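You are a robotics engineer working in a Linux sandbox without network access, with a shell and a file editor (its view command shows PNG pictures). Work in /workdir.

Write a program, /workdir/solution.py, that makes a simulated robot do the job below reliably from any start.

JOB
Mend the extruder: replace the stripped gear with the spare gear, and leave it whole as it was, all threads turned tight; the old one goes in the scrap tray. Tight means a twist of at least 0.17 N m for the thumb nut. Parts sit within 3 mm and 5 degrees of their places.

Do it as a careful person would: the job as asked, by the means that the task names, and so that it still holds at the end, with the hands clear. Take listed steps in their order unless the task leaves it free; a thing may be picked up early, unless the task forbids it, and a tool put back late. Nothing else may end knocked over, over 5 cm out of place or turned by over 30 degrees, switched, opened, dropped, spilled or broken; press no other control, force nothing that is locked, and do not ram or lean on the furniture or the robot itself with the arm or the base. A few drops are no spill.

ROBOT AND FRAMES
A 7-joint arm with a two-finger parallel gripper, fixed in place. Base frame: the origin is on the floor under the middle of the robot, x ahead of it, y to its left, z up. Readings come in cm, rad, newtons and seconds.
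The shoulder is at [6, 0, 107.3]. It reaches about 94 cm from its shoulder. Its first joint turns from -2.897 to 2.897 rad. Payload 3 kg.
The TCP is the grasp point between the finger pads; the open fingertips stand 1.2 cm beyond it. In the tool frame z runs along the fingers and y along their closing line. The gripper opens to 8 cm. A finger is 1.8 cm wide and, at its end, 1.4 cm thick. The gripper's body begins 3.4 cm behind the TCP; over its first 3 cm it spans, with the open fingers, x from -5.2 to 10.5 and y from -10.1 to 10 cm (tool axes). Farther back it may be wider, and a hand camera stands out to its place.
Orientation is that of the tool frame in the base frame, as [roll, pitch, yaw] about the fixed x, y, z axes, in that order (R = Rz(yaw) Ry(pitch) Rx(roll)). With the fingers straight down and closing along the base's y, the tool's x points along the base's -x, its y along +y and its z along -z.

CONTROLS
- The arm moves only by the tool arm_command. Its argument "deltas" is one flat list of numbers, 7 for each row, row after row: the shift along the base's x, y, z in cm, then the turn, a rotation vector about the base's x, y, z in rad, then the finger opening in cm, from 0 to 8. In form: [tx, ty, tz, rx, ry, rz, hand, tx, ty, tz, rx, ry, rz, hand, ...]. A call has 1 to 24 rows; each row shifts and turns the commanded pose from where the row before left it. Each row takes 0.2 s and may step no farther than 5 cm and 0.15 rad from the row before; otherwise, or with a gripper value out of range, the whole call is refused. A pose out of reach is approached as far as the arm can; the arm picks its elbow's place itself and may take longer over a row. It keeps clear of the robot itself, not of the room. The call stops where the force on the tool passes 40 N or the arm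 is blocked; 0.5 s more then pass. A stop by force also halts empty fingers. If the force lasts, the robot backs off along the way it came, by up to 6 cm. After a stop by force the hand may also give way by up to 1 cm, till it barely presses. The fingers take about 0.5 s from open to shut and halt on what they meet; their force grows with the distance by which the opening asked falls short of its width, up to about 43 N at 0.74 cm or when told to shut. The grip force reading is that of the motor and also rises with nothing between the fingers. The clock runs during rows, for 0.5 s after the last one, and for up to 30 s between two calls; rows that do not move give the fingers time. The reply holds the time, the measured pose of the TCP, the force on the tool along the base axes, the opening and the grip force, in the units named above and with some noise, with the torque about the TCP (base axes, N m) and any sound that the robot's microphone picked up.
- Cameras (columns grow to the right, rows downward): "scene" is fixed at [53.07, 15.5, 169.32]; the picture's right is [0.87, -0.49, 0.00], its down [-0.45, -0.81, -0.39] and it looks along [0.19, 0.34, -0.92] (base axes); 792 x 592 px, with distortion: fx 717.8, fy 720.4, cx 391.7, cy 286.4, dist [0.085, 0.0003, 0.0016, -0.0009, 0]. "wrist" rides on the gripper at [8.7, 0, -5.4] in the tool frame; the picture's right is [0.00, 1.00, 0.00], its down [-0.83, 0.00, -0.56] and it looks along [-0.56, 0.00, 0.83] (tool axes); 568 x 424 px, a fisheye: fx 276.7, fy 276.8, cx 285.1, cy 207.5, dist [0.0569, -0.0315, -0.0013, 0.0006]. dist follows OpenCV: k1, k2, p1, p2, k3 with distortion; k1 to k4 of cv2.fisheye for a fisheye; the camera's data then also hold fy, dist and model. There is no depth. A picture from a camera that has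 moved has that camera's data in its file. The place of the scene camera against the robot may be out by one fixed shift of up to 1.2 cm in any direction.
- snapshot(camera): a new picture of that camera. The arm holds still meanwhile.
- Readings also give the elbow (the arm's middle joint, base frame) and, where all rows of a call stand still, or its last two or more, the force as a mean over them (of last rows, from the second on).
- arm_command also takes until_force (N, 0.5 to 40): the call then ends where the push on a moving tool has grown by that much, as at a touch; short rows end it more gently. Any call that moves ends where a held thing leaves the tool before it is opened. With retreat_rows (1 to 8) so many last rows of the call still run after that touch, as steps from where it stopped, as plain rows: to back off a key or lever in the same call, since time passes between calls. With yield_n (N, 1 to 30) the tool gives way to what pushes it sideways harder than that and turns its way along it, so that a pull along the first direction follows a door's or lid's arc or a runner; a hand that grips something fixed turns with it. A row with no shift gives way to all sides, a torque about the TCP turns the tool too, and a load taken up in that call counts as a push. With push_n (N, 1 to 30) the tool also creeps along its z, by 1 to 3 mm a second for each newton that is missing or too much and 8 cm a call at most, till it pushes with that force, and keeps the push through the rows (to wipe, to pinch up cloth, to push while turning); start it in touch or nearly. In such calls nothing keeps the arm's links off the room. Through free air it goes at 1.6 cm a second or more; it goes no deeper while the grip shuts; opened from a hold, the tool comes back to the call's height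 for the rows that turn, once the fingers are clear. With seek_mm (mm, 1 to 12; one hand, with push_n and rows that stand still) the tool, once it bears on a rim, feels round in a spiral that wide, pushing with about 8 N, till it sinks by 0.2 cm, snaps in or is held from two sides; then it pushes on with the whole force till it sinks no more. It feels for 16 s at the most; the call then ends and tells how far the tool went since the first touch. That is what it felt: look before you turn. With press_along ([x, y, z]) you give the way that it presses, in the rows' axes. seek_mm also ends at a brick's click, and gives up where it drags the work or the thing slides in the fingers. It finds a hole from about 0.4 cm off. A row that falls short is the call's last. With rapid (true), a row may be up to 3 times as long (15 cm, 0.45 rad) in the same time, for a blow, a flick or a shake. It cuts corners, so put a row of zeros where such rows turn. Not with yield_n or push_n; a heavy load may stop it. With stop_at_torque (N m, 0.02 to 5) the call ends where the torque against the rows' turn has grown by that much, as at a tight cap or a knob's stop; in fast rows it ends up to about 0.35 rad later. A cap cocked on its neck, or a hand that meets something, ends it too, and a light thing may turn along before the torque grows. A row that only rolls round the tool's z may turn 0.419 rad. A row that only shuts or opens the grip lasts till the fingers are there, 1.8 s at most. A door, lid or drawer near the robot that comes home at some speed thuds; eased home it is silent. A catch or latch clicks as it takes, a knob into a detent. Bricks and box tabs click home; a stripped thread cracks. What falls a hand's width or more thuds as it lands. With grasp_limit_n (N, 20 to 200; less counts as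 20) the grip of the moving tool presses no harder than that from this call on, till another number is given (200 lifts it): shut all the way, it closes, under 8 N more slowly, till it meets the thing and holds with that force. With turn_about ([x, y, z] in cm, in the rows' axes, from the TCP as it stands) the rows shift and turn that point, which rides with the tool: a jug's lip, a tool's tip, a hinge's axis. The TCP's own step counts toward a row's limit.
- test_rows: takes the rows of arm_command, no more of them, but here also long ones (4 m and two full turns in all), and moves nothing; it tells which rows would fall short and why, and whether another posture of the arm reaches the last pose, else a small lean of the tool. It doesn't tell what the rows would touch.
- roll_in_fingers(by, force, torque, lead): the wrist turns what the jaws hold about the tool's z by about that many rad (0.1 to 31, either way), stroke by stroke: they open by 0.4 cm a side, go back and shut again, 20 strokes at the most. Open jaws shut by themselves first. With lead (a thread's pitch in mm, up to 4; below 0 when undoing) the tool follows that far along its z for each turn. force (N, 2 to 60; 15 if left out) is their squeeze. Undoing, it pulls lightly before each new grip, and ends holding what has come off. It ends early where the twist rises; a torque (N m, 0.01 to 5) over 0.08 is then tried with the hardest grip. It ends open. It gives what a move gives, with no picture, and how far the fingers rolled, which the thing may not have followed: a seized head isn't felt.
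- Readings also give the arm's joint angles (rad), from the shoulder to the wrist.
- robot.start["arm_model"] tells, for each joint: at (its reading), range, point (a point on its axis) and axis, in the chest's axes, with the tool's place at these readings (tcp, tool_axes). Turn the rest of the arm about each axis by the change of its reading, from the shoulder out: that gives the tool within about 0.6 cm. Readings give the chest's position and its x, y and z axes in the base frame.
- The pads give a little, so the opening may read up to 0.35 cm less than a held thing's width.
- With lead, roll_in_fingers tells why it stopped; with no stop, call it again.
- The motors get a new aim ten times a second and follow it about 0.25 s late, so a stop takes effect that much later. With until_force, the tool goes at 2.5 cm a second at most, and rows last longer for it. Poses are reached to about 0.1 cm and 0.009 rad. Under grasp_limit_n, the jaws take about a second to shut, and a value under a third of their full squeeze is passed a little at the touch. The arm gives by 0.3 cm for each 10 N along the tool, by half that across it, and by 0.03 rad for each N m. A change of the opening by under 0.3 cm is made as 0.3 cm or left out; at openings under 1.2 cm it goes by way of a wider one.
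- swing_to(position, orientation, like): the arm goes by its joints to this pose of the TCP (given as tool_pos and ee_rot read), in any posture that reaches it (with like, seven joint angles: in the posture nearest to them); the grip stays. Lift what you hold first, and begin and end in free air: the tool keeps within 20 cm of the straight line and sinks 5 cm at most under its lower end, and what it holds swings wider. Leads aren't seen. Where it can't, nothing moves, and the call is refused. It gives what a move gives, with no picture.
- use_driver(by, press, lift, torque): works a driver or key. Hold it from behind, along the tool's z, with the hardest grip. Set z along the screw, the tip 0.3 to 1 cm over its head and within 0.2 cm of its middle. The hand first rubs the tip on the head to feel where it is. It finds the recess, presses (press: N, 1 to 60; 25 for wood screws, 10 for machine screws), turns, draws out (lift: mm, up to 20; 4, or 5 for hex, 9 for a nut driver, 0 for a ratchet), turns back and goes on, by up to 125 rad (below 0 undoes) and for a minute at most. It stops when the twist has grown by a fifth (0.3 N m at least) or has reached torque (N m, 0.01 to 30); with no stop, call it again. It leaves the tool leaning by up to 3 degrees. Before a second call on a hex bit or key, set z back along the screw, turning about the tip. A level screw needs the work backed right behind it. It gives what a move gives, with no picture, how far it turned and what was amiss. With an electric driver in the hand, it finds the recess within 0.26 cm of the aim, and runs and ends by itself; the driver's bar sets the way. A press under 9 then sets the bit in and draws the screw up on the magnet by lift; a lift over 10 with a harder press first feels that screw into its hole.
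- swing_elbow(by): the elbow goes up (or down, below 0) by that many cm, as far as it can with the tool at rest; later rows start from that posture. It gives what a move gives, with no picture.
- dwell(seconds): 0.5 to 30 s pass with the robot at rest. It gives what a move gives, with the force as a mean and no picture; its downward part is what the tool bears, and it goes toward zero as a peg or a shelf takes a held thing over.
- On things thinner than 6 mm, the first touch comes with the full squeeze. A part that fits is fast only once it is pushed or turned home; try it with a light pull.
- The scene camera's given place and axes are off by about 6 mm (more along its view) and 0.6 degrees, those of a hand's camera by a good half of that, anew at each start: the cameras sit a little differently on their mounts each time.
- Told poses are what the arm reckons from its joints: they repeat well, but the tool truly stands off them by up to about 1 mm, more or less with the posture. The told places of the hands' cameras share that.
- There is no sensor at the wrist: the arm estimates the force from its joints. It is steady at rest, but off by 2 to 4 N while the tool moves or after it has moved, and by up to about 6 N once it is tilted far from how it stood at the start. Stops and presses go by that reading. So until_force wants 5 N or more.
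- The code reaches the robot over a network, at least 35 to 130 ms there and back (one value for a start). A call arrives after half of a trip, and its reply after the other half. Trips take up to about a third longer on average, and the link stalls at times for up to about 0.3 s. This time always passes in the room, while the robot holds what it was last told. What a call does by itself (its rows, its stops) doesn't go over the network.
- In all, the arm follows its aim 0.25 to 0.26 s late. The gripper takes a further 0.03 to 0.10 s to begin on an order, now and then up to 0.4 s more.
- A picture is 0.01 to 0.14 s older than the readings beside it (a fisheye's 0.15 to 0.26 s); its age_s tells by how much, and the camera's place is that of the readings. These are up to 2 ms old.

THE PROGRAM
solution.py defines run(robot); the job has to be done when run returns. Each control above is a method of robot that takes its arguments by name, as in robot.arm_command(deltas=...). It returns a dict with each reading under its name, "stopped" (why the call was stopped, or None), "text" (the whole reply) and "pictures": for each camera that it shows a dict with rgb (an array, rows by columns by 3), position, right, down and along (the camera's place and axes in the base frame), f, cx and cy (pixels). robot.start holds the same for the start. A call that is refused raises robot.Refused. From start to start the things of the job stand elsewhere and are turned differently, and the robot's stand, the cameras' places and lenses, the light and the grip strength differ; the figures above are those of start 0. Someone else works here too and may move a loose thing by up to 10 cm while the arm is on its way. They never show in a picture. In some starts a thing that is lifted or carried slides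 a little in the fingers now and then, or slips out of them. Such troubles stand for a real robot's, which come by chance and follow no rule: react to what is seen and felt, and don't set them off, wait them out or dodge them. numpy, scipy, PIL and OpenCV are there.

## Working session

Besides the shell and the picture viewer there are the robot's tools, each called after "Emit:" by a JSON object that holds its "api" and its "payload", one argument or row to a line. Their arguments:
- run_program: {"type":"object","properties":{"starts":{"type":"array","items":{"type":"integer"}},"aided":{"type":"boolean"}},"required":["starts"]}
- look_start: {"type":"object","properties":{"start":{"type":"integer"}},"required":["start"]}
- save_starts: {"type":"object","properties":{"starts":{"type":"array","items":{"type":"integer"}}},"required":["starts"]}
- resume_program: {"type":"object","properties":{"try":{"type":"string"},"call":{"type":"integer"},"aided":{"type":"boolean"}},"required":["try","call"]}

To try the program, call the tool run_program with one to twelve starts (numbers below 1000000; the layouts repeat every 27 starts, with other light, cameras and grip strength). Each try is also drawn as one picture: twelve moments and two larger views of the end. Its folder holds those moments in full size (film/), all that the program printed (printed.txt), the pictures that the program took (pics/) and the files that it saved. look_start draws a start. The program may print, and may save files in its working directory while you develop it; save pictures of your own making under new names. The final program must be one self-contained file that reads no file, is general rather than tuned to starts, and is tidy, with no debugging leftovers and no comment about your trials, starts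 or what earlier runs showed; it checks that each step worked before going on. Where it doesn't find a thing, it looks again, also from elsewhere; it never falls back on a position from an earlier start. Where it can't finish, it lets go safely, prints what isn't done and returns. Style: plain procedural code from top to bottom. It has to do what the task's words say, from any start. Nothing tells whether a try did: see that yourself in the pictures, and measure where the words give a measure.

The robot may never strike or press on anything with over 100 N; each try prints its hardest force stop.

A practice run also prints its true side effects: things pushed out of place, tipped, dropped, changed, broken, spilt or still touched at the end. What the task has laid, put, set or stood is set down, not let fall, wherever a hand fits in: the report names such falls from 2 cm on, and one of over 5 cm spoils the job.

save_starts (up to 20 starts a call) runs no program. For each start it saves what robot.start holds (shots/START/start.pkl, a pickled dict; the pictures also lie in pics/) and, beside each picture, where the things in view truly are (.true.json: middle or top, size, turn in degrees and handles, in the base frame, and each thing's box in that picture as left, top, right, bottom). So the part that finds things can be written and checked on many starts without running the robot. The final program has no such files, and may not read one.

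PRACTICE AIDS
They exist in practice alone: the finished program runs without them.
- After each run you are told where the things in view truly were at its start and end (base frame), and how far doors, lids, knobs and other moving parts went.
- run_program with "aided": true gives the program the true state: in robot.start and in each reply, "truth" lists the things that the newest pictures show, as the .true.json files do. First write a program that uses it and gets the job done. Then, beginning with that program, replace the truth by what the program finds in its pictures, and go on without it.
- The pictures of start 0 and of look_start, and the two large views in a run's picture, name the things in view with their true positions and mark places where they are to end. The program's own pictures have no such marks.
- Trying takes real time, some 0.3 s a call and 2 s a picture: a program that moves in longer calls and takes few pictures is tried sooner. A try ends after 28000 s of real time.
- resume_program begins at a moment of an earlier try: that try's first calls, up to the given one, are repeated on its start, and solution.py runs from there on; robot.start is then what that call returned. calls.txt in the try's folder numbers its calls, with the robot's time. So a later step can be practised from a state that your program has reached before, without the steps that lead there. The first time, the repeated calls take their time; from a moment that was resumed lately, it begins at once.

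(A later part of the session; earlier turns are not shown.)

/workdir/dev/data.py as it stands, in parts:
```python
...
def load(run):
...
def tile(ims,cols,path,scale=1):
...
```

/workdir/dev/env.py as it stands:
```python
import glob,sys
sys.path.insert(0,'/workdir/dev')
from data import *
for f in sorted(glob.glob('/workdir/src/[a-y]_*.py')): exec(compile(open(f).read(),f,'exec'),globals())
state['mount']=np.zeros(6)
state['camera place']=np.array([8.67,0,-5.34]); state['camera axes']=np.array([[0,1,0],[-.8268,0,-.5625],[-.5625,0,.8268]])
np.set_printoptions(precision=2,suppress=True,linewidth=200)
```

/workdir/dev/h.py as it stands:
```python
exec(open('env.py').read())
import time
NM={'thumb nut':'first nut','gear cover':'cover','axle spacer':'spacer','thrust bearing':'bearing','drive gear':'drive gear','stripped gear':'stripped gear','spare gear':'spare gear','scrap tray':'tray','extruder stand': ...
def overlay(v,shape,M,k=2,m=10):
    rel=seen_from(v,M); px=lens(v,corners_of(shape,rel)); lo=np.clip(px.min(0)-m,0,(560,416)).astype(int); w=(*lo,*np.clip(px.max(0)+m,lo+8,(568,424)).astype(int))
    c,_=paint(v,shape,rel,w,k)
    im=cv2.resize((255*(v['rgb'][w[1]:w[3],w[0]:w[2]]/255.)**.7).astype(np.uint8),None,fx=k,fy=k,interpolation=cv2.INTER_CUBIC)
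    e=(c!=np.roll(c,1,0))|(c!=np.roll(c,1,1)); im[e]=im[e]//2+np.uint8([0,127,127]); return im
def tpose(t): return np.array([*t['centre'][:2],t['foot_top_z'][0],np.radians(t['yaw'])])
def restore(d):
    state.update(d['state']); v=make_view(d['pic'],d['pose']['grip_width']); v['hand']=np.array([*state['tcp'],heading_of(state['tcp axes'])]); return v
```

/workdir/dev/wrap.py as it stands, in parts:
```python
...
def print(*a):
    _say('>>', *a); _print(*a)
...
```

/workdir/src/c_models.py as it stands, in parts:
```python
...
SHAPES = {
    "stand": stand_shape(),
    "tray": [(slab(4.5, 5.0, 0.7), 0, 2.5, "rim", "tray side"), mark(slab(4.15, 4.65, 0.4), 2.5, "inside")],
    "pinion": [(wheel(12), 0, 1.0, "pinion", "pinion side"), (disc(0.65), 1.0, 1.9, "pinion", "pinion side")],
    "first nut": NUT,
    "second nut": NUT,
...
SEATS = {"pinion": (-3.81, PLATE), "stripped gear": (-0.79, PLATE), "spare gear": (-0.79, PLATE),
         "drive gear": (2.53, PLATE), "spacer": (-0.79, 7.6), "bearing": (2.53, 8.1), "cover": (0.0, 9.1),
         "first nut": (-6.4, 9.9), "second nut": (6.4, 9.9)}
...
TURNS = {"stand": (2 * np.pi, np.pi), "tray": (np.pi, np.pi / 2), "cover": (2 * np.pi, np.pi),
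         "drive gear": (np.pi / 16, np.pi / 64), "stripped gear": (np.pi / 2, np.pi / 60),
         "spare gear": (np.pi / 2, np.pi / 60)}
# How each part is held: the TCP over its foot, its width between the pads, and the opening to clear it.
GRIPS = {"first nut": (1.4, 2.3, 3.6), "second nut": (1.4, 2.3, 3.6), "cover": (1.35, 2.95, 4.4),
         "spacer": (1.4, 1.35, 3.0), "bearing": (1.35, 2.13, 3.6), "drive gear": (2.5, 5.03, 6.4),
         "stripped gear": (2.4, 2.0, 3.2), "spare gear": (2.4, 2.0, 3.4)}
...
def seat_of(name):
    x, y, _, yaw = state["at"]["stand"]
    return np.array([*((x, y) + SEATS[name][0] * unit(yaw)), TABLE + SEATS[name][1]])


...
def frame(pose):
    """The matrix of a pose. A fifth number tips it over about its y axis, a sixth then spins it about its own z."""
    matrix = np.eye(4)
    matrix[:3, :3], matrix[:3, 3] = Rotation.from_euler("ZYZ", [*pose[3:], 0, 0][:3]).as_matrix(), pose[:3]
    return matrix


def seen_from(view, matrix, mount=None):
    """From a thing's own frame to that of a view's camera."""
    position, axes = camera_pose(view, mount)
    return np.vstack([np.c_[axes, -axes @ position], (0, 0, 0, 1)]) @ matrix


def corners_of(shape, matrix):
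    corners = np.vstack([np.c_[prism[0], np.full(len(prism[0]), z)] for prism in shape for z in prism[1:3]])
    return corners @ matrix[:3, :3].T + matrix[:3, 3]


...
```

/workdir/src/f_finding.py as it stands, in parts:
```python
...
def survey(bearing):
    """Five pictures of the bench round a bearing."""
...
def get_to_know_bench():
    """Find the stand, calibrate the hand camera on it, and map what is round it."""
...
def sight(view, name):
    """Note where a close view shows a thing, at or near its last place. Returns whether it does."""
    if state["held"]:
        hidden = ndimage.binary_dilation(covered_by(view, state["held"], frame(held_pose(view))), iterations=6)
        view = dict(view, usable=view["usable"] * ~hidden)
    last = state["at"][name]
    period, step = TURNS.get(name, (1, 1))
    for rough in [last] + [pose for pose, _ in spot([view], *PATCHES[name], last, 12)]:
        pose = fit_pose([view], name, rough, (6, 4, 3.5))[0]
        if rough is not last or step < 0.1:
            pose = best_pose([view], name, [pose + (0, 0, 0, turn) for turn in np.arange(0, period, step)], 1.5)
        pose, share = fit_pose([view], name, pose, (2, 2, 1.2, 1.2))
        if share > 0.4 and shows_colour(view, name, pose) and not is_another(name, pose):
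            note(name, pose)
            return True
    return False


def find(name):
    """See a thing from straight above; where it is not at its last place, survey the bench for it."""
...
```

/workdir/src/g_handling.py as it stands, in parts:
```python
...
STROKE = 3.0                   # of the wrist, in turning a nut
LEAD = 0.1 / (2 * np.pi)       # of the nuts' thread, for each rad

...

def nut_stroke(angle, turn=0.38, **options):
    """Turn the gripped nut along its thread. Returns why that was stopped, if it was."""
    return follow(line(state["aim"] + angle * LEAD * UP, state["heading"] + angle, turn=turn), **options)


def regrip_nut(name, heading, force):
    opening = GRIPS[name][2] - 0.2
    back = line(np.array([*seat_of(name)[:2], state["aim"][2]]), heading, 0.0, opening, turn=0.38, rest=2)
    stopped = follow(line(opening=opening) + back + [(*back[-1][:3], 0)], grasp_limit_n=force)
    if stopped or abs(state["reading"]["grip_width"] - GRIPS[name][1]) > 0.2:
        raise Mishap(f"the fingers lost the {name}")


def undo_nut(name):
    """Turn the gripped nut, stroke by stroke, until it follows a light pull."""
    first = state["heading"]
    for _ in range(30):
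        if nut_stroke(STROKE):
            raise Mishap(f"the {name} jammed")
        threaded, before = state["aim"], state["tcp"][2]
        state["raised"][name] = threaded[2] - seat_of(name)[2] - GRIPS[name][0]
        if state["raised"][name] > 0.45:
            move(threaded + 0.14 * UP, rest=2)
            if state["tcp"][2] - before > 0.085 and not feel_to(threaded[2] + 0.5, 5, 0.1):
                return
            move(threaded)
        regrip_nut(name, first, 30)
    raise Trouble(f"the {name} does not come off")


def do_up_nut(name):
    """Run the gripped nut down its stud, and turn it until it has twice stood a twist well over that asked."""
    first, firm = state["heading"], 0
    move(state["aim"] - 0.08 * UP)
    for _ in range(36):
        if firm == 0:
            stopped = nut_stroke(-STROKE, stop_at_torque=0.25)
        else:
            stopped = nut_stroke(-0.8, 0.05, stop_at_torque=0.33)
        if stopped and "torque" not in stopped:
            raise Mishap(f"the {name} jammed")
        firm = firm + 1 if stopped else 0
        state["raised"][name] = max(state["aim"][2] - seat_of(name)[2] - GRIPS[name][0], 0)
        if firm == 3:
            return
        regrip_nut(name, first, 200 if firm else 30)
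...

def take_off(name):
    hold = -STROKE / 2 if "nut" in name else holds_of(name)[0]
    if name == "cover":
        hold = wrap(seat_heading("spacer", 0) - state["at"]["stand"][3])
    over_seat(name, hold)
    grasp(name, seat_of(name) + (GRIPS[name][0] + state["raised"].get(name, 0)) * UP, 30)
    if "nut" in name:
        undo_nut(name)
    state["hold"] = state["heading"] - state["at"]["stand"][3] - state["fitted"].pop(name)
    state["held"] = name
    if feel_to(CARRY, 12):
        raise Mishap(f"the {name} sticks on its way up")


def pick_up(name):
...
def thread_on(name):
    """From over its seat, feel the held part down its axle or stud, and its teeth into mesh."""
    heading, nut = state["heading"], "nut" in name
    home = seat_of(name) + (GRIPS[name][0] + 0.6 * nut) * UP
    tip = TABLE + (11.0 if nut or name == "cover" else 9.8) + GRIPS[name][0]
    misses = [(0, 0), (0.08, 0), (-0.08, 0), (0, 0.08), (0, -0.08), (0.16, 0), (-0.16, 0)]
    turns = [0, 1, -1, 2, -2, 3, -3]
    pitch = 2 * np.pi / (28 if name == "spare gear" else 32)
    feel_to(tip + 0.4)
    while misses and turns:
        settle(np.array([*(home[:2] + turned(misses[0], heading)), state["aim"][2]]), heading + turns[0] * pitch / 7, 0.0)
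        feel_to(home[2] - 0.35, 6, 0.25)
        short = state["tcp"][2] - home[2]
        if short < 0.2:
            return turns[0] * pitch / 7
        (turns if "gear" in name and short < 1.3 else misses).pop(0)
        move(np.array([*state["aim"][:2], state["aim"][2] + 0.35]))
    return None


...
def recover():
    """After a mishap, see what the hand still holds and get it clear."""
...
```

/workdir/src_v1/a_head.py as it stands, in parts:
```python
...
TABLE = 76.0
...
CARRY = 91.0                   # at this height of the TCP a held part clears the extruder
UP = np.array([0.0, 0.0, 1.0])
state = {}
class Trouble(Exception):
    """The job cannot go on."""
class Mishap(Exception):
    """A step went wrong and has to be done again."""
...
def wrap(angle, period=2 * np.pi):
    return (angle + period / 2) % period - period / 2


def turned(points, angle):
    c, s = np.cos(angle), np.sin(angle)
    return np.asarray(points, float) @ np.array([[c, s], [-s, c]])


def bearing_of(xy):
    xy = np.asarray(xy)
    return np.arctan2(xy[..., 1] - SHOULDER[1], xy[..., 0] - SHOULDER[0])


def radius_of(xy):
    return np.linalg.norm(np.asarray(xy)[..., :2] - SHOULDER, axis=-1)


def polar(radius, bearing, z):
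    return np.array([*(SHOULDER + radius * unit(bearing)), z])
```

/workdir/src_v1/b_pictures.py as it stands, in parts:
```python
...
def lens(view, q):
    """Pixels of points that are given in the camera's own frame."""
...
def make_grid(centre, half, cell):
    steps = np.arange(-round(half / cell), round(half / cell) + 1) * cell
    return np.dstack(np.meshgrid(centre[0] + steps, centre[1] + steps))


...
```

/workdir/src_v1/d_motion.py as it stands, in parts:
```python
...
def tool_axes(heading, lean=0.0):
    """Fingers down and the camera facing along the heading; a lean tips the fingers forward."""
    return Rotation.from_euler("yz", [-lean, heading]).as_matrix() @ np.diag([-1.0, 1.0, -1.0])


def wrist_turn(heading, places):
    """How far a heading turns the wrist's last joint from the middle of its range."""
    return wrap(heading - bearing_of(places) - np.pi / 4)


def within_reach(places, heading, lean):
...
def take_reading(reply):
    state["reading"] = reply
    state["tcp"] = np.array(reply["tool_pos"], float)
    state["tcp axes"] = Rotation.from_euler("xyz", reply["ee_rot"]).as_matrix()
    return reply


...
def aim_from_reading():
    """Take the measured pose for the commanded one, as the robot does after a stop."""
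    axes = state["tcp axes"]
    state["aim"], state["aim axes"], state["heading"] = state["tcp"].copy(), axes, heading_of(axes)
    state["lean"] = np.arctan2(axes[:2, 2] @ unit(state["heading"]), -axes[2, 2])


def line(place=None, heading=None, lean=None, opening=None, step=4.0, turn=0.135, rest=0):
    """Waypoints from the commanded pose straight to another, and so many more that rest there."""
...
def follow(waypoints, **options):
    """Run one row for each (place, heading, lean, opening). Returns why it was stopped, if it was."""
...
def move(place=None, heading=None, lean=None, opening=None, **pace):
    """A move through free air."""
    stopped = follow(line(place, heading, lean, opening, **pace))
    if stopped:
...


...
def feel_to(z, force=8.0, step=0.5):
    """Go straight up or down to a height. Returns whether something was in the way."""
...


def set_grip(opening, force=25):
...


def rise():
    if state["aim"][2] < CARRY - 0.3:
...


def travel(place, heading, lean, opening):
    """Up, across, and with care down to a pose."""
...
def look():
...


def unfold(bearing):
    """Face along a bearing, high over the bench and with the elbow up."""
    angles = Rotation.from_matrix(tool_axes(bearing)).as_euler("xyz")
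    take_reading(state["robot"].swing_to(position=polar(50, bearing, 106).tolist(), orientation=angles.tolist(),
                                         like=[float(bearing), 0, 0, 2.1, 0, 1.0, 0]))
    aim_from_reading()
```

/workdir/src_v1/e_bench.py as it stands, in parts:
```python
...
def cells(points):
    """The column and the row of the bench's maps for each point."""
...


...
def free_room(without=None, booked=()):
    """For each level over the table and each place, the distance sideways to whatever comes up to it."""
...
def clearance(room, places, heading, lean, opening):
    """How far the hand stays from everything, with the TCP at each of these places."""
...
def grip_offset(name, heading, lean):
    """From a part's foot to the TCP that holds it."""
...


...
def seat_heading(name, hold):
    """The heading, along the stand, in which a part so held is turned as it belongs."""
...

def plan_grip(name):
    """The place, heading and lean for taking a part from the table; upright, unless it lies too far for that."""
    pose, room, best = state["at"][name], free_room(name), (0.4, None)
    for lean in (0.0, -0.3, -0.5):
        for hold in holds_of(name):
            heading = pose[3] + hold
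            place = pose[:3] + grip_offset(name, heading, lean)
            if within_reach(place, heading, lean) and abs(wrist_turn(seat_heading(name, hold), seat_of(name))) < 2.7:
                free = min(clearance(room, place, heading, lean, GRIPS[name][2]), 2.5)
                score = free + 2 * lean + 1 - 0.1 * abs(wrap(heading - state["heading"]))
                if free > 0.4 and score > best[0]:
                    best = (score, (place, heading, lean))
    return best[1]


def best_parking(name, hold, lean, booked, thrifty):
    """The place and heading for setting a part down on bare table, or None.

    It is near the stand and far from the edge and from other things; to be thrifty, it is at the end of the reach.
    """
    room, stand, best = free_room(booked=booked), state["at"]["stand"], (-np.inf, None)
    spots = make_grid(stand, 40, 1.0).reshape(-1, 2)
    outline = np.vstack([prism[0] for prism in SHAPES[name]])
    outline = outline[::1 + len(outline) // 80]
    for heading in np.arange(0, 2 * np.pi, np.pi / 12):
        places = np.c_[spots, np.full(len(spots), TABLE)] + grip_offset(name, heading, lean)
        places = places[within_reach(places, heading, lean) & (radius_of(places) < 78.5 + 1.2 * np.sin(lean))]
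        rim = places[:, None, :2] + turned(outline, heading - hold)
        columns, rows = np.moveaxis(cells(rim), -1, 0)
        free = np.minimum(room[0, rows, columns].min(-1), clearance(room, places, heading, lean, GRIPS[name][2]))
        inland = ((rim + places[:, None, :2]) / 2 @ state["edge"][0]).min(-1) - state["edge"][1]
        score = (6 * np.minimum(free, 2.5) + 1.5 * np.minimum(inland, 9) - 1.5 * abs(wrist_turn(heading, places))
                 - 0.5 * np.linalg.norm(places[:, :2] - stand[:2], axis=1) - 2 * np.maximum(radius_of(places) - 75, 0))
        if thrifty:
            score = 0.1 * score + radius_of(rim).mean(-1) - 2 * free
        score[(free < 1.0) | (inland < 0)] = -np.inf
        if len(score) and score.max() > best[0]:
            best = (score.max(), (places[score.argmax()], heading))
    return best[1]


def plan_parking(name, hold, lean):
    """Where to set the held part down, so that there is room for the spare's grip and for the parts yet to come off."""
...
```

```bash
cd /workdir/dev; export OMP_NUM_THREADS=1 OPENBLAS_NUM_THREADS=1; grep -h "inhand" ../runs/013_start{14,5,9,20}/trace.txt | cut -c1-120 | awk '{print}' | head -64; grep -B22 "has to be gripped" ../runs/013_start14/trace.txt | cut -c1-150; python3 - <<'E'
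exec(open('h.py').read())
ims=[]
for run,idx,name in (('013_start20',(494,499,519),'second nut'),('013_start13',(278,283,293),'spare gear')):
    for d in load(run):
        if d['i'] in idx:
            v=restore(d); p=state['at'][name]; 
            rel=seen_from(v,frame(p)); px=lens(v,corners_of(SHAPES[name],rel)); c=px.mean(0).astype(int)
            im=v['rgb'][max(c[1]-55,0):c[1]+55,c[0]-55:c[0]+55]
            ims+=[cv2.resize((255*(im/255.)**.7).astype(np.uint8),None,fx=3,fy=3,interpolation=cv2.INTER_CUBIC)]
tile(ims,3,'/tmp/m.jpg')
L=pickle.load(open('/workdir/runs/013_start2/log.pkl','rb')); print({k:L[0][1][k] for k in('tool_pos','ee_rot','joint angles','elbow')})
E
```

```text
334 642s inhand spare gear [ 0.04 -0.03  0.    0.19] true [-0.02  0.01] dz -0.02 yaw -26.0 tilt 0.0
341 653s inhand spare gear [-0.05  0.07 -0.02  0.33] true [0.09 0.05] dz 0.00 yaw -26.4 tilt 1.0
363 687s inhand drive gear [ 0.15 -0.13  0.    0.3 ] true [-0.04  0.06] dz 0.01 yaw -0.5 tilt 0.0
370 696s inhand drive gear [ 0.2  -0.11 -0.    0.35] true [-0.05 -0.1 ] dz 0.15 yaw -0.3 tilt 0.0
392 731s inhand bearing [-0.25  0.26  0.    0.86] true [-0.04  0.04] dz 0.01 yaw 0.0 tilt 0.0
399 741s inhand bearing [-0.13  0.15  0.    0.76] true [-0.02  0.  ] dz -0.11 yaw 0.0 tilt 0.0
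421 773s inhand spacer [ 0.19 -0.03  0.    0.57] true [0.03 0.02] dz 0.03 yaw 0.0 tilt 0.0
428 785s inhand spacer [ 0.22 -0.05  0.    0.6 ] true [-0.16 -0.03] dz 0.01 yaw 0.0 tilt 0.0
450 819s inhand cover [-0.01  0.03  0.    0.66] true [-0.05  0.03] dz -0.02 yaw -0.1 tilt 0.0
457 829s inhand cover [ 0.03 -0.74  0.01  0.49] true [-0.18  0.09] dz -0.64 yaw 0.7 tilt 1.0
513 909s inhand cover [-0.04  0.04 -0.    0.67] true [-0.1  -0.01] dz 0.01 yaw -0.3 tilt 0.0
520 920s inhand cover [-0.04 -0.03 -0.01  0.36] true [-0.21  0.03] dz 0.06 yaw -0.6 tilt 0.0
542 953s inhand second nut [ 0.05 -0.1   0.    0.71] true [-0.09 -0.01] dz -0.01 yaw 0.0 tilt 0.0
549 964s inhand second nut [ 0.15 -0.11  0.    0.35] true [-0.02  0.06] dz -0.04 yaw 0.0 tilt 1.0
607 1106s inhand first nut [ 0.18 -0.16  0.    0.51] true [-0.09  0.02] dz -0.03 yaw 0.0 tilt 0.0
614 1117s inhand first nut [ 0.17 -0.14  0.    0.36] true [-0.22  0.04] dz 0.08 yaw -0.0 tilt 0.0
306 589s inhand spare gear [-0.15  0.15  0.02  0.39] true [-0.04  0.04] dz 0.04 yaw -25.5 tilt 0.0
313 600s inhand spare gear [-0.02  0.06  0.03  0.49] true [-0.    0.08] dz -0.03 yaw -25.9 tilt 1.0
339 637s inhand drive gear [ 0.09 -0.07  0.01  0.41] true [-0.1   0.02] dz 0.03 yaw -0.1 tilt 0.0
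346 648s inhand drive gear [ 0.12 -0.05  0.01  0.46] true [0.09 0.09] dz 0.12 yaw -0.2 tilt 0.0
368 683s inhand bearing [-0.33  0.21  0.    0.8 ] true [-0.15 -0.06] dz -0.03 yaw -0.0 tilt 0.0
375 695s inhand bearing [-0.25  0.11  0.    0.67] true [0.07 0.12] dz -0.05 yaw -0.0 tilt 1.0
397 727s inhand spacer [ 0.17 -0.07  0.    0.75] true [-0.07 -0.01] dz 0.01 yaw 0.0 tilt 0.0
404 739s inhand spacer [ 0.16 -0.08  0.    0.74] true [-0.05  0.11] dz 0.01 yaw -0.0 tilt 0.0
440 799s inhand cover [-0.04  0.03  0.01  0.71] true [0.06 0.  ] dz -0.02 yaw -0.8 tilt 0.0
447 809s inhand cover [0.01 0.01 0.01 0.34] true [0.12 0.05] dz -0.06 yaw -0.2 tilt 0.0
469 840s inhand second nut [0.07 0.01 0.   0.64] true [-0.02  0.11] dz 0.02 yaw -0.0 tilt 0.0
476 852s inhand second nut [ 0.19 -0.06  0.    0.4 ] true [0.09 0.06] dz 0.05 yaw -0.0 tilt 1.0
528 972s inhand first nut [ 0.02 -0.04  0.    0.56] true [0.03 0.08] dz -0.04 yaw 0.0 tilt 0.0
535 984s inhand first nut [ 0.06 -0.02  0.    0.34] true [-0.14  0.06] dz -0.09 yaw -0.0 tilt 0.0
290 547s inhand spare gear [-0.14  0.14  0.01  0.14] true [ 0.16 -0.01] dz 0.02 yaw 25.8 tilt 0.0
297 557s inhand spare gear [ 0.16 -0.02  0.01  0.24] true [ 0.08 -0.09] dz 0.00 yaw 26.9 tilt 0.0
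319 590s inhand drive gear [ 0.22  0.   -0.01  0.44] true [0.03 0.03] dz 0.09 yaw 0.8 tilt 0.0
326 600s inhand drive gear [0.19 0.03 0.01 0.31] true [-0.05 -0.09] dz 0.03 yaw 1.0 tilt 0.0
348 631s inhand bearing [-0.29  0.28  0.    0.84] true [0.14 0.  ] dz 0.01 yaw 0.0 tilt 0.0
355 641s inhand bearing [-0.1   0.15  0.    0.68] true [ 0.   -0.07] dz -0.11 yaw 0.0 tilt 0.0
377 671s inhand spacer [ 0.12 -0.03  0.    0.61] true [ 0.01 -0.05] dz 0.07 yaw 0.0 tilt 0.0
384 680s inhand spacer [ 0.14 -0.05  0.    0.57] true [ 0.02 -0.05] dz -0.06 yaw 0.0 tilt 1.0
406 713s inhand cover [-0.01  0.09 -0.    0.75] true [ 0.05 -0.04] dz 0.04 yaw 0.2 tilt 0.0
413 724s inhand cover [-0.01  0.11 -0.    0.26] true [0.09 0.03] dz -0.05 yaw 0.7 tilt 0.0
435 756s inhand second nut [ 0.07 -0.01  0.    0.54] true [-0.05  0.03] dz 0.02 yaw -0.0 tilt 0.0
442 765s inhand second nut [ 0.23 -0.1   0.    0.3 ] true [ 0.01 -0.05] dz -0.10 yaw -0.0 tilt 0.0
498 897s inhand first nut [-0.01  0.05  0.    0.58] true [ 0.1  -0.05] dz -0.01 yaw -0.0 tilt 0.0
505 909s inhand first nut [ 0.08 -0.02  0.    0.23] true [-0.18  0.13] dz -0.11 yaw -0.0 tilt 0.0
45 79s inhand spare gear [ 0.05  0.01 -0.01  0.37] true [-0.07  0.12] dz 0.00 yaw 25.7 tilt 0.0
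317 588s inhand spare gear [ 0.13  0.03 -0.03  0.27] true [0.16 0.04] dz 0.04 yaw -25.9 tilt 0.0
324 598s inhand spare gear [ 0.04  0.09 -0.02  0.52] true [0.21 0.1 ] dz -0.02 yaw -26.4 tilt 0.0
354 638s inhand drive gear [ 0.22 -0.01  0.    0.33] true [0.1  0.03] dz 0.07 yaw -0.4 tilt 1.0
361 648s inhand drive gear [ 0.23 -0.   -0.    0.36] true [-0.06  0.04] dz 0.08 yaw -0.6 tilt 1.0
383 682s inhand bearing [-0.17  0.15  0.    0.78] true [0.06 0.08] dz 0.01 yaw -0.0 tilt 0.0
390 691s inhand bearing [-0.05  0.07  0.    0.67] true [0.11 0.07] dz 0.00 yaw -0.0 tilt 0.0
412 725s inhand spacer [ 0.14 -0.1   0.    0.69] true [ 0.02 -0.04] dz 0.04 yaw -0.0 tilt 0.0
440 774s inhand spacer [ 0.24 -0.02  0.    0.59] true [0.07 0.09] dz 0.06 yaw 0.0 tilt 0.0
447 784s inhand spacer [ 0.22 -0.02  0.    0.75] true [0.05 0.02] dz 0.10 yaw -0.0 tilt 0.0
477 826s inhand cover [-0.01  0.01 -0.    0.72] true [0.03 0.03] dz -0.04 yaw 0.5 tilt 0.0
484 836s inhand cover [-0.03  0.03 -0.    0.5 ] true [-0.12  0.08] dz -0.07 yaw 0.5 tilt 0.0
526 896s inhand second nut [ 0.13 -0.05  0.    0.45] true [0.01 0.12] dz -0.02 yaw 0.0 tilt 0.0
533 908s inhand second nut [ 0.22 -0.05  0.    0.28] true [ 0.19 -0.11] dz 0.12 yaw 0.0 tilt 0.0
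587 1033s inhand first nut [ 0.1  -0.02  0.    0.56] true [-0.07  0.12] dz 0.01 yaw 0.0 tilt 0.0
594 1044s inhand first nut [ 0.19 -0.35  0.    0.34] true [-0.27 -0.07] dz -0.34 yaw -0.0 tilt 1.0
428 785s inhand spacer [ 0.22 -0.05  0.    0.6 ] true [-0.16 -0.03] dz 0.01 yaw 0.0 tilt 0.0
432 792s touch put_on:spacer/thread_on goal 84.65 [55.56 60.15 84.97] [-0.6, -0.1, 1.4]
432 792s done thread_on spacer 0.0 [55.56 60.15 84.97]
434 794s done put_on spacer  [55.51 60.15 91.03]
438 800s sight cover OK z 91 share 0.83 [65.99 44.56 76.    4.72] err [0.03 0.05] yaw 0.2 tilt 0.0
443 809s sight cover OK z 83 share 0.80 [65.98 44.56 76.    4.72] err [0.06 0.02] yaw 0.2 tilt 0.0
450 819s inhand cover [-0.01  0.03  0.    0.66] true [-0.05  0.03] dz -0.02 yaw -0.1 tilt 0.0
450 819s done pick_up cover  [65.93 44.55 77.37]
455 825s sight stand OK z 91 share 0.79 [56.03 59.51 76.    5.35] err [-0.01 -0.03] yaw 0.4 tilt 0.0
457 829s inhand cover [ 0.03 -0.74  0.01  0.49] true [-0.18  0.09] dz -0.64 yaw 0.7 tilt 1.0
461 835s touch put_on:cover/thread_on goal 86.10 [56.01 59.53 87.02] [0.3, -0.6, -0.6]
465 840s touch put_on:cover/thread_on goal 86.10 [55.97 59.55 87.  ] [1.1, -1.2, -0.9]
469 845s touch put_on:cover/thread_on goal 86.10 [56.05 59.51 87.  ] [-1.3, 0.5, 0.0]
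473 850s touch put_on:cover/thread_on goal 86.10 [56.05 59.45 87.  ] [0.4, -0.1, -0.1]
477 854s touch put_on:cover/thread_on goal 86.10 [56.03 59.57 86.99] [0.0, 0.2, -0.1]
481 859s touch put_on:cover/thread_on goal 86.10 [55.96 59.55 87.02] [1.5, -3.4, 0.8]
485 864s touch put_on:cover/thread_on goal 86.10 [56.05 59.48 86.98] [-1.6, 0.8, 0.1]
486 864s done thread_on cover  [56.02 59.47 87.22]
487 867s parking cover [66.  44.5 77.4] 1.57
493 879s touch put_on:cover/park:cover goal 76.75 [66.06 44.53 77.9 ] [0.8, -0.3, 1.4]
496 882s sight cover OK z 84 share 0.78 [66.06 44.55 76.   -1.57] err [ 0.05 -0.06] yaw 0.1 tilt 0.0
496 882s done park cover  [66.06 44.52 83.89]
496 882s >> Trying again: the cover has to be gripped anew.
{'tool_pos': [-20.79, 35.46, 103.25], 'ee_rot': [-3.141, -0.002, 3.14], 'joint angles': [1.009, -0.632, 1.122, 2.426, 0.637, 1.115, 1.728], 'elbow': [-8.69, -9.39, 134.91]}
```

View /tmp/m.jpg

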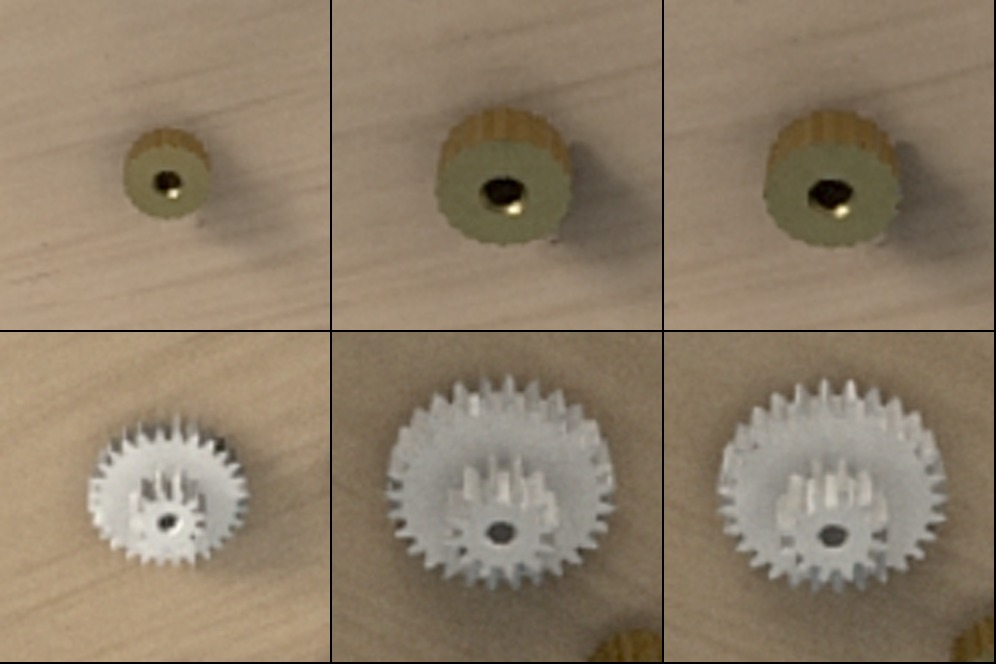

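```bash
cd /workdir/dev; python3 - <<'E'
import pickle,numpy as np,json,glob
np.set_printoptions(precision=2,suppress=True,linewidth=220)
for s in range(27):
    d=pickle.load(open(f'/workdir/shots/{s}/start.pkl','rb'))
    T=json.load(open(glob.glob(f'/workdir/shots/{s}/pics/*scene*.true.json')[0]))['things']
    st=[t for t in T if t['name']=='extruder stand']
    p=np.array(d['tool_pos']); c=st[0]['centre'] if st else (0,0)
    print(s,p,'r %.0f az %.2f'%(np.hypot(p[0]-6,p[1]),np.arctan2(p[1],p[0]-6)),'yaw',d['ee_rot'][2],np.array(d['joint angles']),'stand az %.2f'%np.arctan2(c[1],c[0]-6))
E
```

```text
0 [ 34.41  37.82 104.82] r 47 az 0.93 yaw 3.14 [ 0.91 -0.2   0.02  2.35  0.    0.99  0.93] stand az 0.58
1 [ 34.44  44.13 108.56] r 53 az 1.00 yaw 3.142 [ 0.99 -0.08  0.01  2.12  0.    1.1   1.  ] stand az 0.84
2 [-20.79  35.46 103.25] r 44 az 2.22 yaw 3.14 [ 1.01 -0.63  1.12  2.43  0.64  1.11  1.73] stand az 1.33
3 [ 13.53  38.37 111.07] r 39 az 1.38 yaw -3.142 [ 1.37 -0.51  0.    2.48  0.    1.18  1.38] stand az 1.11
4 [ 37.57  40.56 113.53] r 51 az 0.91 yaw -3.14 [ 0.89 -0.14  0.02  2.06  0.    1.22  0.91] stand az 0.85
5 [ 39.57  30.29 103.64] r 45 az 0.73 yaw -3.142 [ 0.73 -0.24  0.    2.44  0.    0.95  0.73] stand az 0.42
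6 [  7.98  54.86 103.57] r 55 az 1.53 yaw -3.14 [ 1.52  0.04  0.02  2.11 -0.    0.99  1.53] stand az 0.81
7 [ 33.64  43.72 105.65] r 52 az 1.01 yaw 3.141 [ 0.99 -0.07  0.01  2.19  0.    1.02  1.  ] stand az 0.72
8 [ 14.87  51.73 106.08] r 52 az 1.40 yaw -3.14 [ 1.39 -0.06  0.01  2.16  0.    1.03  1.4 ] stand az 0.76
9 [ 38.92  12.97 106.38] r 35 az 0.38 yaw -3.14 [ 0.44 -0.6  -0.06  2.67 -0.04  1.08  0.41] stand az 0.95
10 [ 44.52  30.59 106.96] r 49 az 0.67 yaw 3.14 [ 0.67 -0.16  0.    2.26  0.    1.04  0.67] stand az 0.76
11 [ 39.99  27.46 106.18] r 44 az 0.68 yaw 3.141 [ 0.64 -0.32  0.03  2.44  0.01  1.02  0.67] stand az 0.92
12 [ 23.21  31.05 103.69] r 36 az 1.06 yaw -3.14 [ 1.06 -0.56  0.    2.71  0.    1.    1.06] stand az 0.68
13 [ 40.41   7.27 109.28] r 35 az 0.21 yaw 3.14 [ 0.2  -0.64  0.01  2.62  0.01  1.16  0.2 ] stand az 0.63
14 [ 42.51   8.8  103.98] r 38 az 0.24 yaw 3.14 [ 0.22 -0.5   0.01  2.65  0.01  0.99  0.23] stand az 0.87
15 [ 27.8   39.76 113.16] r 45 az 1.07 yaw -3.14 [ 1.26 -0.33 -0.18  2.26 -0.06  1.21  1.12] stand az 1.07
16 [ 15.88  51.67 104.34] r 53 az 1.38 yaw -3.14 [ 1.36 -0.04  0.02  2.19  0.    0.99  1.38] stand az 0.62
17 [ 49.15   8.66 104.77] r 44 az 0.20 yaw -3.141 [ 0.2  -0.29  0.    2.45  0.    0.98  0.2 ] stand az 0.68
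18 [ 40.84  37.45 105.42] r 51 az 0.82 yaw -3.141 [ 0.82 -0.09  0.    2.22  0.    1.01  0.82] stand az 0.81
19 [  9.66  54.17 104.49] r 54 az 1.50 yaw -3.14 [ 1.51  0.01 -0.01  2.13  0.    1.    1.5 ] stand az 0.83
20 [ 20.42  47.9  107.95] r 50 az 1.28 yaw 3.14 [ 1.27 -0.15  0.    2.22  0.    1.07  1.28] stand az 0.86
21 [ 16.71  46.94 111.8 ] r 48 az 1.35 yaw -3.14 [ 1.34 -0.23  0.01  2.21  0.    1.17  1.35] stand az 0.76
22 [ 40.74  35.34 105.55] r 50 az 0.79 yaw 3.14 [ 0.8  -0.14 -0.    2.27 -0.    1.01  0.8 ] stand az 1.18
23 [  6.71  41.83 104.95] r 42 az 1.55 yaw 3.141 [ 1.23 -0.38  0.31  2.52  0.14  1.    1.44] stand az 0.94
24 [ 37.15  30.81 109.03] r 44 az 0.78 yaw -3.14 [ 0.78 -0.35  0.    2.39 -0.    1.1   0.78] stand az 0.93
25 [ 47.3   10.91 105.35] r 43 az 0.26 yaw 3.142 [-0.01 -0.35  0.25  2.48  0.1   1.    0.18] stand az 0.69
26 [ 36.55  33.1  111.96] r 45 az 0.83 yaw -3.142 [ 0.82 -0.33  0.01  2.3   0.    1.17  0.82] stand az 0.72
```

```bash
cd /workdir/dev; export OMP_NUM_THREADS=1 OPENBLAS_NUM_THREADS=1; cat > mkb.py <<'E'
exec(open('h.py').read())
import re
RN={v:k for k,v in NM.items()}; RN['second nut']='thumb nut'
B=[]
for run in sys.argv[1:]:
    tr=open(f'/workdir/runs/{run}/trace.txt').read()
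    S={int(m[1]):m[2] for m in re.finditer(r'^(\d+) \d+s sight (.*?) (OK|FAILED)',tr,re.M)}
    H={int(m[1]) for m in re.finditer(r'^(\d+) \d+s inhand',tr,re.M)}
    L=pickle.load(open(f'/workdir/runs/{run}/log.pkl','rb')); last=None
    for i,(t,r) in enumerate(L):
        if 'tool_pos' in r: last=r
        if i in S and r.get('pictures'):
            n=S[i]; T=[q for q in r['truth'] if q['name']==RN[n] and 'centre' in q]
            if not T or n not in r['state']['at']: continue
            q=min(T,key=lambda q:np.linalg.norm(q['centre'][:2]-r['state']['at'][n][:2]))
            B.append(dict(run=run,i=i,name=n,pic=r['pictures']['wrist'],state=r['state'],pose={'grip_width':last['grip_width']},true=q))
pickle.dump(B,open('/tmp/bench.pkl','wb')); print(len(B))
E
python3 mkb.py $(cd ../runs; ls -d 013_* | grep -v start2$)
cat > bench.py <<'E'
exec(open('h.py').read())
cv2.setNumThreads(1)
import collections
B=pickle.load(open('/tmp/bench.pkl','rb'))
def get(b):
    d=dict(b,pic=dict(b['pic'],rgb=cv2.imdecode(b['pic']['rgb'],1))); import copy; d['state']=copy.deepcopy(b['state']); return restore(d)
def note(name,pose): state['at'][name]=np.array(pose)
def bench(names,every=1,verbose=False):
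    R=collections.defaultdict(list); fp=fit_pose; sh=[0]
    def spy(*a):
        r=fp(*a); sh[0]=r[1]; return r
    globals()['fit_pose']=spy
    for b in [b for b in B if any(n in b['name'] for n in names)][::every]:
        v=get(b); t=tpose(b['true']); n=b['name']
        if np.linalg.norm(state['at'][n][:2]-t[:2])>3 or t[2]>76.1: continue
        t0=time.process_time(); ok=sight(v,n); p=state['at'][n]
        row=[ok,sh[0],np.linalg.norm(p[:2]-t[:2]),abs(np.degrees(wrap(p[3]-t[3],TURNS.get(n,(1e-9,))[0]))),time.process_time()-t0]
        R[n.split()[-1] if 'nut' in n else n,v['hand'][2]>88].append(row)
        if verbose and (not ok or row[2]>.3): print(b['run'],b['i'],n,np.array(row))
    globals()['fit_pose']=fp
    for k,r in sorted(R.items()):
        r=np.array(r); print(k,'n',len(r),'ok',int(r[:,0].sum()),'share',np.percentile(r[:,1],[0,10,50]),'err',np.percentile(r[:,2],[50,90,100]),'yaw>3:',(r[:,3]>3).sum(),'t %.1f'%r[:,4].mean())
if __name__=='__main__' and len(sys.argv)>1: bench(sys.argv[1].split(','),int(sys.argv[2]),True)
E
(python3 bench.py spare,drive 1 & python3 bench.py nut,cover,spacer,bearing,tray 1; wait)
```

```text
349
013_start13 283 spare gear [ 0.    0.2   0.26 26.81  0.45]
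013_start13 293 spare gear [ 0.    0.15  0.26 25.3   0.48]
('drive gear', np.False_) n 12 ok 12 share [0.58 0.62 0.66] err [0.08 0.19 0.21] yaw>3: 0 t 0.2
('drive gear', np.True_) n 5 ok 5 share [0.7  0.71 0.75] err [0.07 0.22 0.25] yaw>3: 0 t 0.1
('spare gear', np.False_) n 30 ok 28 share [0.15 0.53 0.76] err [0.06 0.14 0.26] yaw>3: 15 t 0.3
('spare gear', np.True_) n 33 ok 33 share [0.57 0.62 0.7 ] err [0.1  0.22 0.27] yaw>3: 23 t 0.2
013_start20 499 second nut [0.   0.38 0.1  0.   0.12]
013_start20 509 second nut [0.   0.37 0.08 0.   0.12]
013_start23 134 first nut [0.   0.37 0.03 0.   0.14]
013_start5 25 tray [ 1.    0.43  0.71 89.71  0.35]
013_start5 265 tray [ 1.    0.49  0.7  89.93  0.31]
013_start9 161 second nut [0.   0.06 0.01 0.   0.27]
('bearing', np.False_) n 12 ok 12 share [0.72 0.73 0.8 ] err [0.08 0.15 0.2 ] yaw>3: 0 t 0.1
('bearing', np.True_) n 5 ok 5 share [0.71 0.74 0.78] err [0.09 0.17 0.22] yaw>3: 0 t 0.0
('cover', np.False_) n 16 ok 16 share [0.68 0.77 0.8 ] err [0.07 0.2  0.23] yaw>3: 0 t 0.3
('cover', np.True_) n 6 ok 6 share [0.83 0.84 0.88] err [0.07 0.15 0.2 ] yaw>3: 0 t 0.2
('nut', np.False_) n 30 ok 26 share [0.06 0.38 0.56] err [0.09 0.21 0.26] yaw>3: 0 t 0.1
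('nut', np.True_) n 14 ok 14 share [0.45 0.51 0.64] err [0.09 0.22 0.26] yaw>3: 0 t 0.1
('spacer', np.False_) n 15 ok 15 share [0.76 0.79 0.85] err [0.08 0.19 0.27] yaw>3: 0 t 0.0
('spacer', np.True_) n 6 ok 6 share [0.85 0.85 0.85] err [0.09 0.18 0.25] yaw>3: 0 t 0.0
('tray', np.False_) n 7 ok 7 share [0.71 0.73 0.76] err [0.12 0.18 0.2 ] yaw>3: 0 t 0.5
('tray', np.True_) n 19 ok 19 share [0.43 0.58 0.79] err [0.11 0.35 0.71] yaw>3: 2 t 0.3
```

```bash
cd /workdir; cp -r src src_v2; python3 - <<'E'
def sub(p,old,new,cnt=1):
    s=open(p).read(); assert old in s,(p,old); open(p,'w').write(s.replace(old,new))
def cut(p,a,b,new):
    s=open(p).read(); i=s.index(a); j=s.index(b,i) if b else len(s); open(p,'w').write(s[:i]+new+s[j:])
sub('src/c_models.py','"first nut": (1.4, 2.3, 3.6), "second nut": (1.4, 2.3, 3.6)','"first nut": (1.55, 2.3, 3.6), "second nut": (1.55, 2.3, 3.6)')
cut('src/d_motion.py','def unfold',None,'''def unfold(bearing):
    """Face along a bearing, high over the bench and with the elbow up."""
    place = polar(50, bearing, 106)
    follow(line(place, state["heading"] + bearing - bearing_of(state["aim"])))
    try:
        take_reading(state["robot"].swing_to(
            position=place.tolist(), orientation=Rotation.from_matrix(tool_axes(bearing)).as_euler("xyz").tolist(),
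            like=[float(bearing), 0, 0, 2.1, 0, 1.0, 0]))
        aim_from_reading()
    except state["robot"].Refused:
        move(place, bearing)

''')
cut('src/g_handling.py','def regrip_nut','def take_off','''def regrip_nut(name, heading, force):
    opening = GRIPS[name][2] - 0.2
    place = seat_of(name) + (GRIPS[name][0] + state["raised"][name]) * UP
    back = line(place, heading, 0.0, opening, turn=0.38, rest=2)
    stopped = follow(line(opening=opening) + back + [(*back[-1][:3], 0)], grasp_limit_n=force)
    if stopped or abs(state["reading"]["grip_width"] - GRIPS[name][1]) > 0.2:
        raise Mishap(f"the fingers lost the {name}")


def undo_nut(name):
    """Turn the gripped nut, stroke by stroke, until it follows a light pull."""
    first = state["heading"]
    for _ in range(30):
        if nut_stroke(name, STROKE):
            raise Mishap(f"the {name} jammed")
        threaded, before = state["aim"], state["tcp"][2]
        if state["raised"][name] > THREAD - 0.15:
            move(threaded + 0.14 * UP, rest=2)
            if state["tcp"][2] - before > 0.085 and not feel_to(threaded[2] + 0.5, 5, 0.1):
                return
            move(threaded)
        regrip_nut(name, first, 30)
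    raise Trouble(f"the {name} does not come off")


def do_up_nut(name):
    """Run the gripped nut down its stud, and turn it until it has twice stood a twist well over that asked."""
    first, firm, state["raised"][name] = state["heading"], 0, THREAD
    move(state["aim"] - 0.08 * UP)
    for _ in range(36):
        if firm == 0:
            stopped = nut_stroke(name, -STROKE, stop_at_torque=0.25)
        else:
            stopped = nut_stroke(name, -0.8, 0.05, stop_at_torque=0.33)
        if stopped and "torque" not in stopped:
            raise Mishap(f"the {name} jammed")
        firm = firm + 1 if stopped else 0
        if firm == 3:
            return
        regrip_nut(name, first, 200 if firm else 30)
    raise Trouble(f"the {name} does not come tight")


''')
cut('src/g_handling.py','def nut_stroke','def regrip_nut','''def nut_stroke(name, angle, turn=0.38, **options):
    """Turn the gripped nut along its thread. Returns why that was stopped, if it was."""
    begin = state["heading"]
    stopped = follow(line(state["aim"] + angle * LEAD * UP, begin + angle, turn=turn), **options)
    state["raised"][name] = np.clip(state["raised"][name] + LEAD * wrap(state["heading"] - begin), 0, THREAD)
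    return stopped


''')
sub('src/g_handling.py','LEAD = 0.1','THREAD = 0.6                   # how far a nut rises till it is free\nLEAD = 0.1')
sub('src/g_handling.py','state["raised"].get(name, 0)) * UP, 30)','state["raised"].setdefault(name, 0)) * UP, 30)')
sub('src/g_handling.py','+ 0.6 * nut) * UP','+ THREAD * nut) * UP')
sub('src/e_bench.py','''                    best = (score, (place, heading, lean))
    return best[1]''','''                    best = (score, (place, heading, lean))
        if best[1]:
            return best[1]
    return None''')
sub('src/e_bench.py','''def best_parking(''','''def risk_of_ways(room, begin, ends):
    """For straight ways from a place, how long they pass over other things or along the table's edge."""
    points = begin + np.linspace(0, 1, 16)[:, None, None] * (ends - begin)
    columns, rows = np.moveaxis(cells(points), -1, 0)
    inland = points @ state["edge"][0] - state["edge"][1]
    risk = np.clip(1 - room[0, rows, columns] / 2.5, 0, 1) + np.clip(1 - inland / 5, 0, 2)
    return risk.mean(0) * np.linalg.norm(ends - begin, axis=1)


def best_parking(''')
cut('src/e_bench.py','    room, stand, best = free_room(booked=booked)','        if thrifty:','''    room, seat, best = free_room(booked=booked), seat_of(name), (-np.inf, None)
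    spots = make_grid(seat, 40, 1.0).reshape(-1, 2)
    costs = 0.5 * np.linalg.norm(spots - seat[:2], axis=1) + 1.2 * risk_of_ways(room, seat[:2], spots)
    outline = np.vstack([prism[0] for prism in SHAPES[name]])
    outline = outline[::1 + len(outline) // 80]
    for heading in np.arange(0, 2 * np.pi, np.pi / 12):
        places = np.c_[spots, np.full(len(spots), TABLE)] + grip_offset(name, heading, lean)
        near = within_reach(places, heading, lean) & (radius_of(places) < 78.5 + 1.2 * np.sin(lean))
        places = places[near]
        rim = places[:, None, :2] + turned(outline, heading - hold)
        columns, rows = np.moveaxis(cells(rim), -1, 0)
        free = np.minimum(room[0, rows, columns].min(-1), clearance(room, places, heading, lean, GRIPS[name][2]))
        inland = ((rim + places[:, None, :2]) / 2 @ state["edge"][0]).min(-1) - state["edge"][1]
        score = (6 * np.minimum(free, 2.5) + 1.5 * np.minimum(inland, 9) - 1.5 * abs(wrist_turn(heading, places))
                 - costs[near] - 2 * np.maximum(radius_of(places) - 75, 0))
''')
sub('src/f_finding.py','share > 0.4 and','share > 0.33 and')
E
cat > dev/e10.py <<'E'
def begin(robot):
    state.clear()
    state.update(robot=robot, mount=np.zeros(6), opening=8.0, held=None, edge=None, at={}, raised={})
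    state["fitted"] = {name: 0.0 for name in SEATS if name != "spare gear"}
    take_reading(robot.start)
    aim_from_reading()
    camera = robot.start["pictures"]["wrist"]
    state["camera place"] = (np.array(camera["position"]) - state["tcp"]) @ state["tcp axes"]
    state["camera axes"] = np.array([camera["right"], camera["down"], camera["along"]]) @ state["tcp axes"]

def tr(name):
    T = [t for t in state['robot'].truth if t['name'] == NM.get(name, name) and 'centre' in t]
    if 'nut' in name and len(T) == 2:
        other = 'second nut' if name == 'first nut' else 'first nut'
        o = seat_of(other)[:2] if other in state['fitted'] else state['at'].get(other, seat_of(other))[:2]
        T.sort(key=lambda t: -np.linalg.norm(np.array(t['centre'][:2]) - o))
    return T[0] if T else None

def drop(name, goal, heading, rng, back):
    mode = rng.choice(['side', 'down', 'top'], p=[.55, .25, .2]); o = GRIPS[name][2]
    if back: rise()
    way = line(np.array([*goal[:2], CARRY]), heading, 0.0)
    if mode == 'side':
        k = rng.integers(1, len(way) + 1); state['held'] = None
        follow(way[:k - 1] + [(*w[:3], o) for w in way[k - 1:k + 2]])
    elif (mode == 'down') != back or not back and mode == 'down':
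        follow(way)
        z = rng.uniform(goal[2] + 2, CARRY) if not back else CARRY - rng.uniform(0, 1.5)
        feel_to(z); state['held'] = None; set_grip(o)
    else:
        if back: feel_to(rng.uniform(81, 90))
        state['held'] = None; set_grip(o)
    at = state['tcp'].copy(); take_reading(state['robot'].dwell(seconds=2.0)); rise()
    views = survey(bearing_of(state['at']['stand']))
    t = tr(name)
    if t is None:
        print('DROP', name, mode, at, 'unseen'); return None
    c = np.array(t['centre']); u = turned(at[:2] - state['at']['stand'][:2], -state['at']['stand'][3]); w = turned(c[:2] - state['at']['stand'][:2], -state['at']['stand'][3])
    print('DROP', name, mode, 'from', u.round(1), 'z %.1f' % at[2], 'to', w.round(1), 'z', t['foot_top_z'], 'tilt', t['tilt'], 'moved %.1f' % np.linalg.norm(c[:2] - at[:2]))
    if c[2] > 70:
        for turn in (0, 1.4, -1.0):
            b = bearing_of(c); move(polar(np.clip(radius_of(c) - 2, 40, 76), b, 93), b + turn, 0.0, 6.0, rest=3); close_look()
    return t

def close_look(): return look()

def clear_away(name, t):
    c = np.array(t['centre']); s = state['at']['stand']; w = turned(c[:2] - s[:2], -s[3])
    state['at'][name] = np.array([*c[:2], TABLE, np.radians(t['yaw'])])
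    if t['foot_top_z'][0] > 80 and abs(w[0]) < 9 and abs(w[1]) < 5:
        h = seat_heading('spacer', 0); travel(np.array([*c[:2], CARRY]), h, 0.0, GRIPS[name][2] + .6)
        feel_to(c[2] + 0.8); set_grip(0, 30); print('stand grab', state['reading']['grip_width'], state['tcp'])
        feel_to(CARRY, 12); del state['at'][name]
        p, h = plan_parking(name, 0, 0.0); travel(p + 2 * UP, h, 0.0, None); feel_to(p[2], 5); set_grip(GRIPS[name][2] + .6); rise()
        state['at'][name] = np.array([*p[:2], TABLE, h]); return False
    return t['tilt'] < 3 and abs(t['foot_top_z'][0] - 76) < .1

def run(robot):
    begin(robot); get_to_know_bench(); rng = np.random.default_rng(int(abs(state['mount'][0]) * 1e6))
    find('tray'); find('spare gear'); again = []
    for name in ["first nut", "second nut", "cover", "spacer", "bearing", "drive gear", "stripped gear"]:
        try:
            take_off(name); place, heading = plan_parking(name, state['hold'], 0.0)
            t = drop(name, place, heading, rng, False)
            if t and clear_away(name, t): again.append(name)
        except (Mishap, Trouble) as e:
            print('ERR', name, e); recover(); state['fitted'].pop(name, 0)
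    for name in ['spare gear'] + again[::-1]:
        try:
            pick_up(name); t = drop(name, seat_of(name), seat_heading(name, state['hold']), rng, True)
            if t: state['at'][name] = np.array([*t['centre'][:2], TABLE, 0])
        except (Mishap, Trouble) as e:
            print('ERR', name, e); recover()
E
./build.sh dev/e10.py
```

```text
1265 solution.py
```

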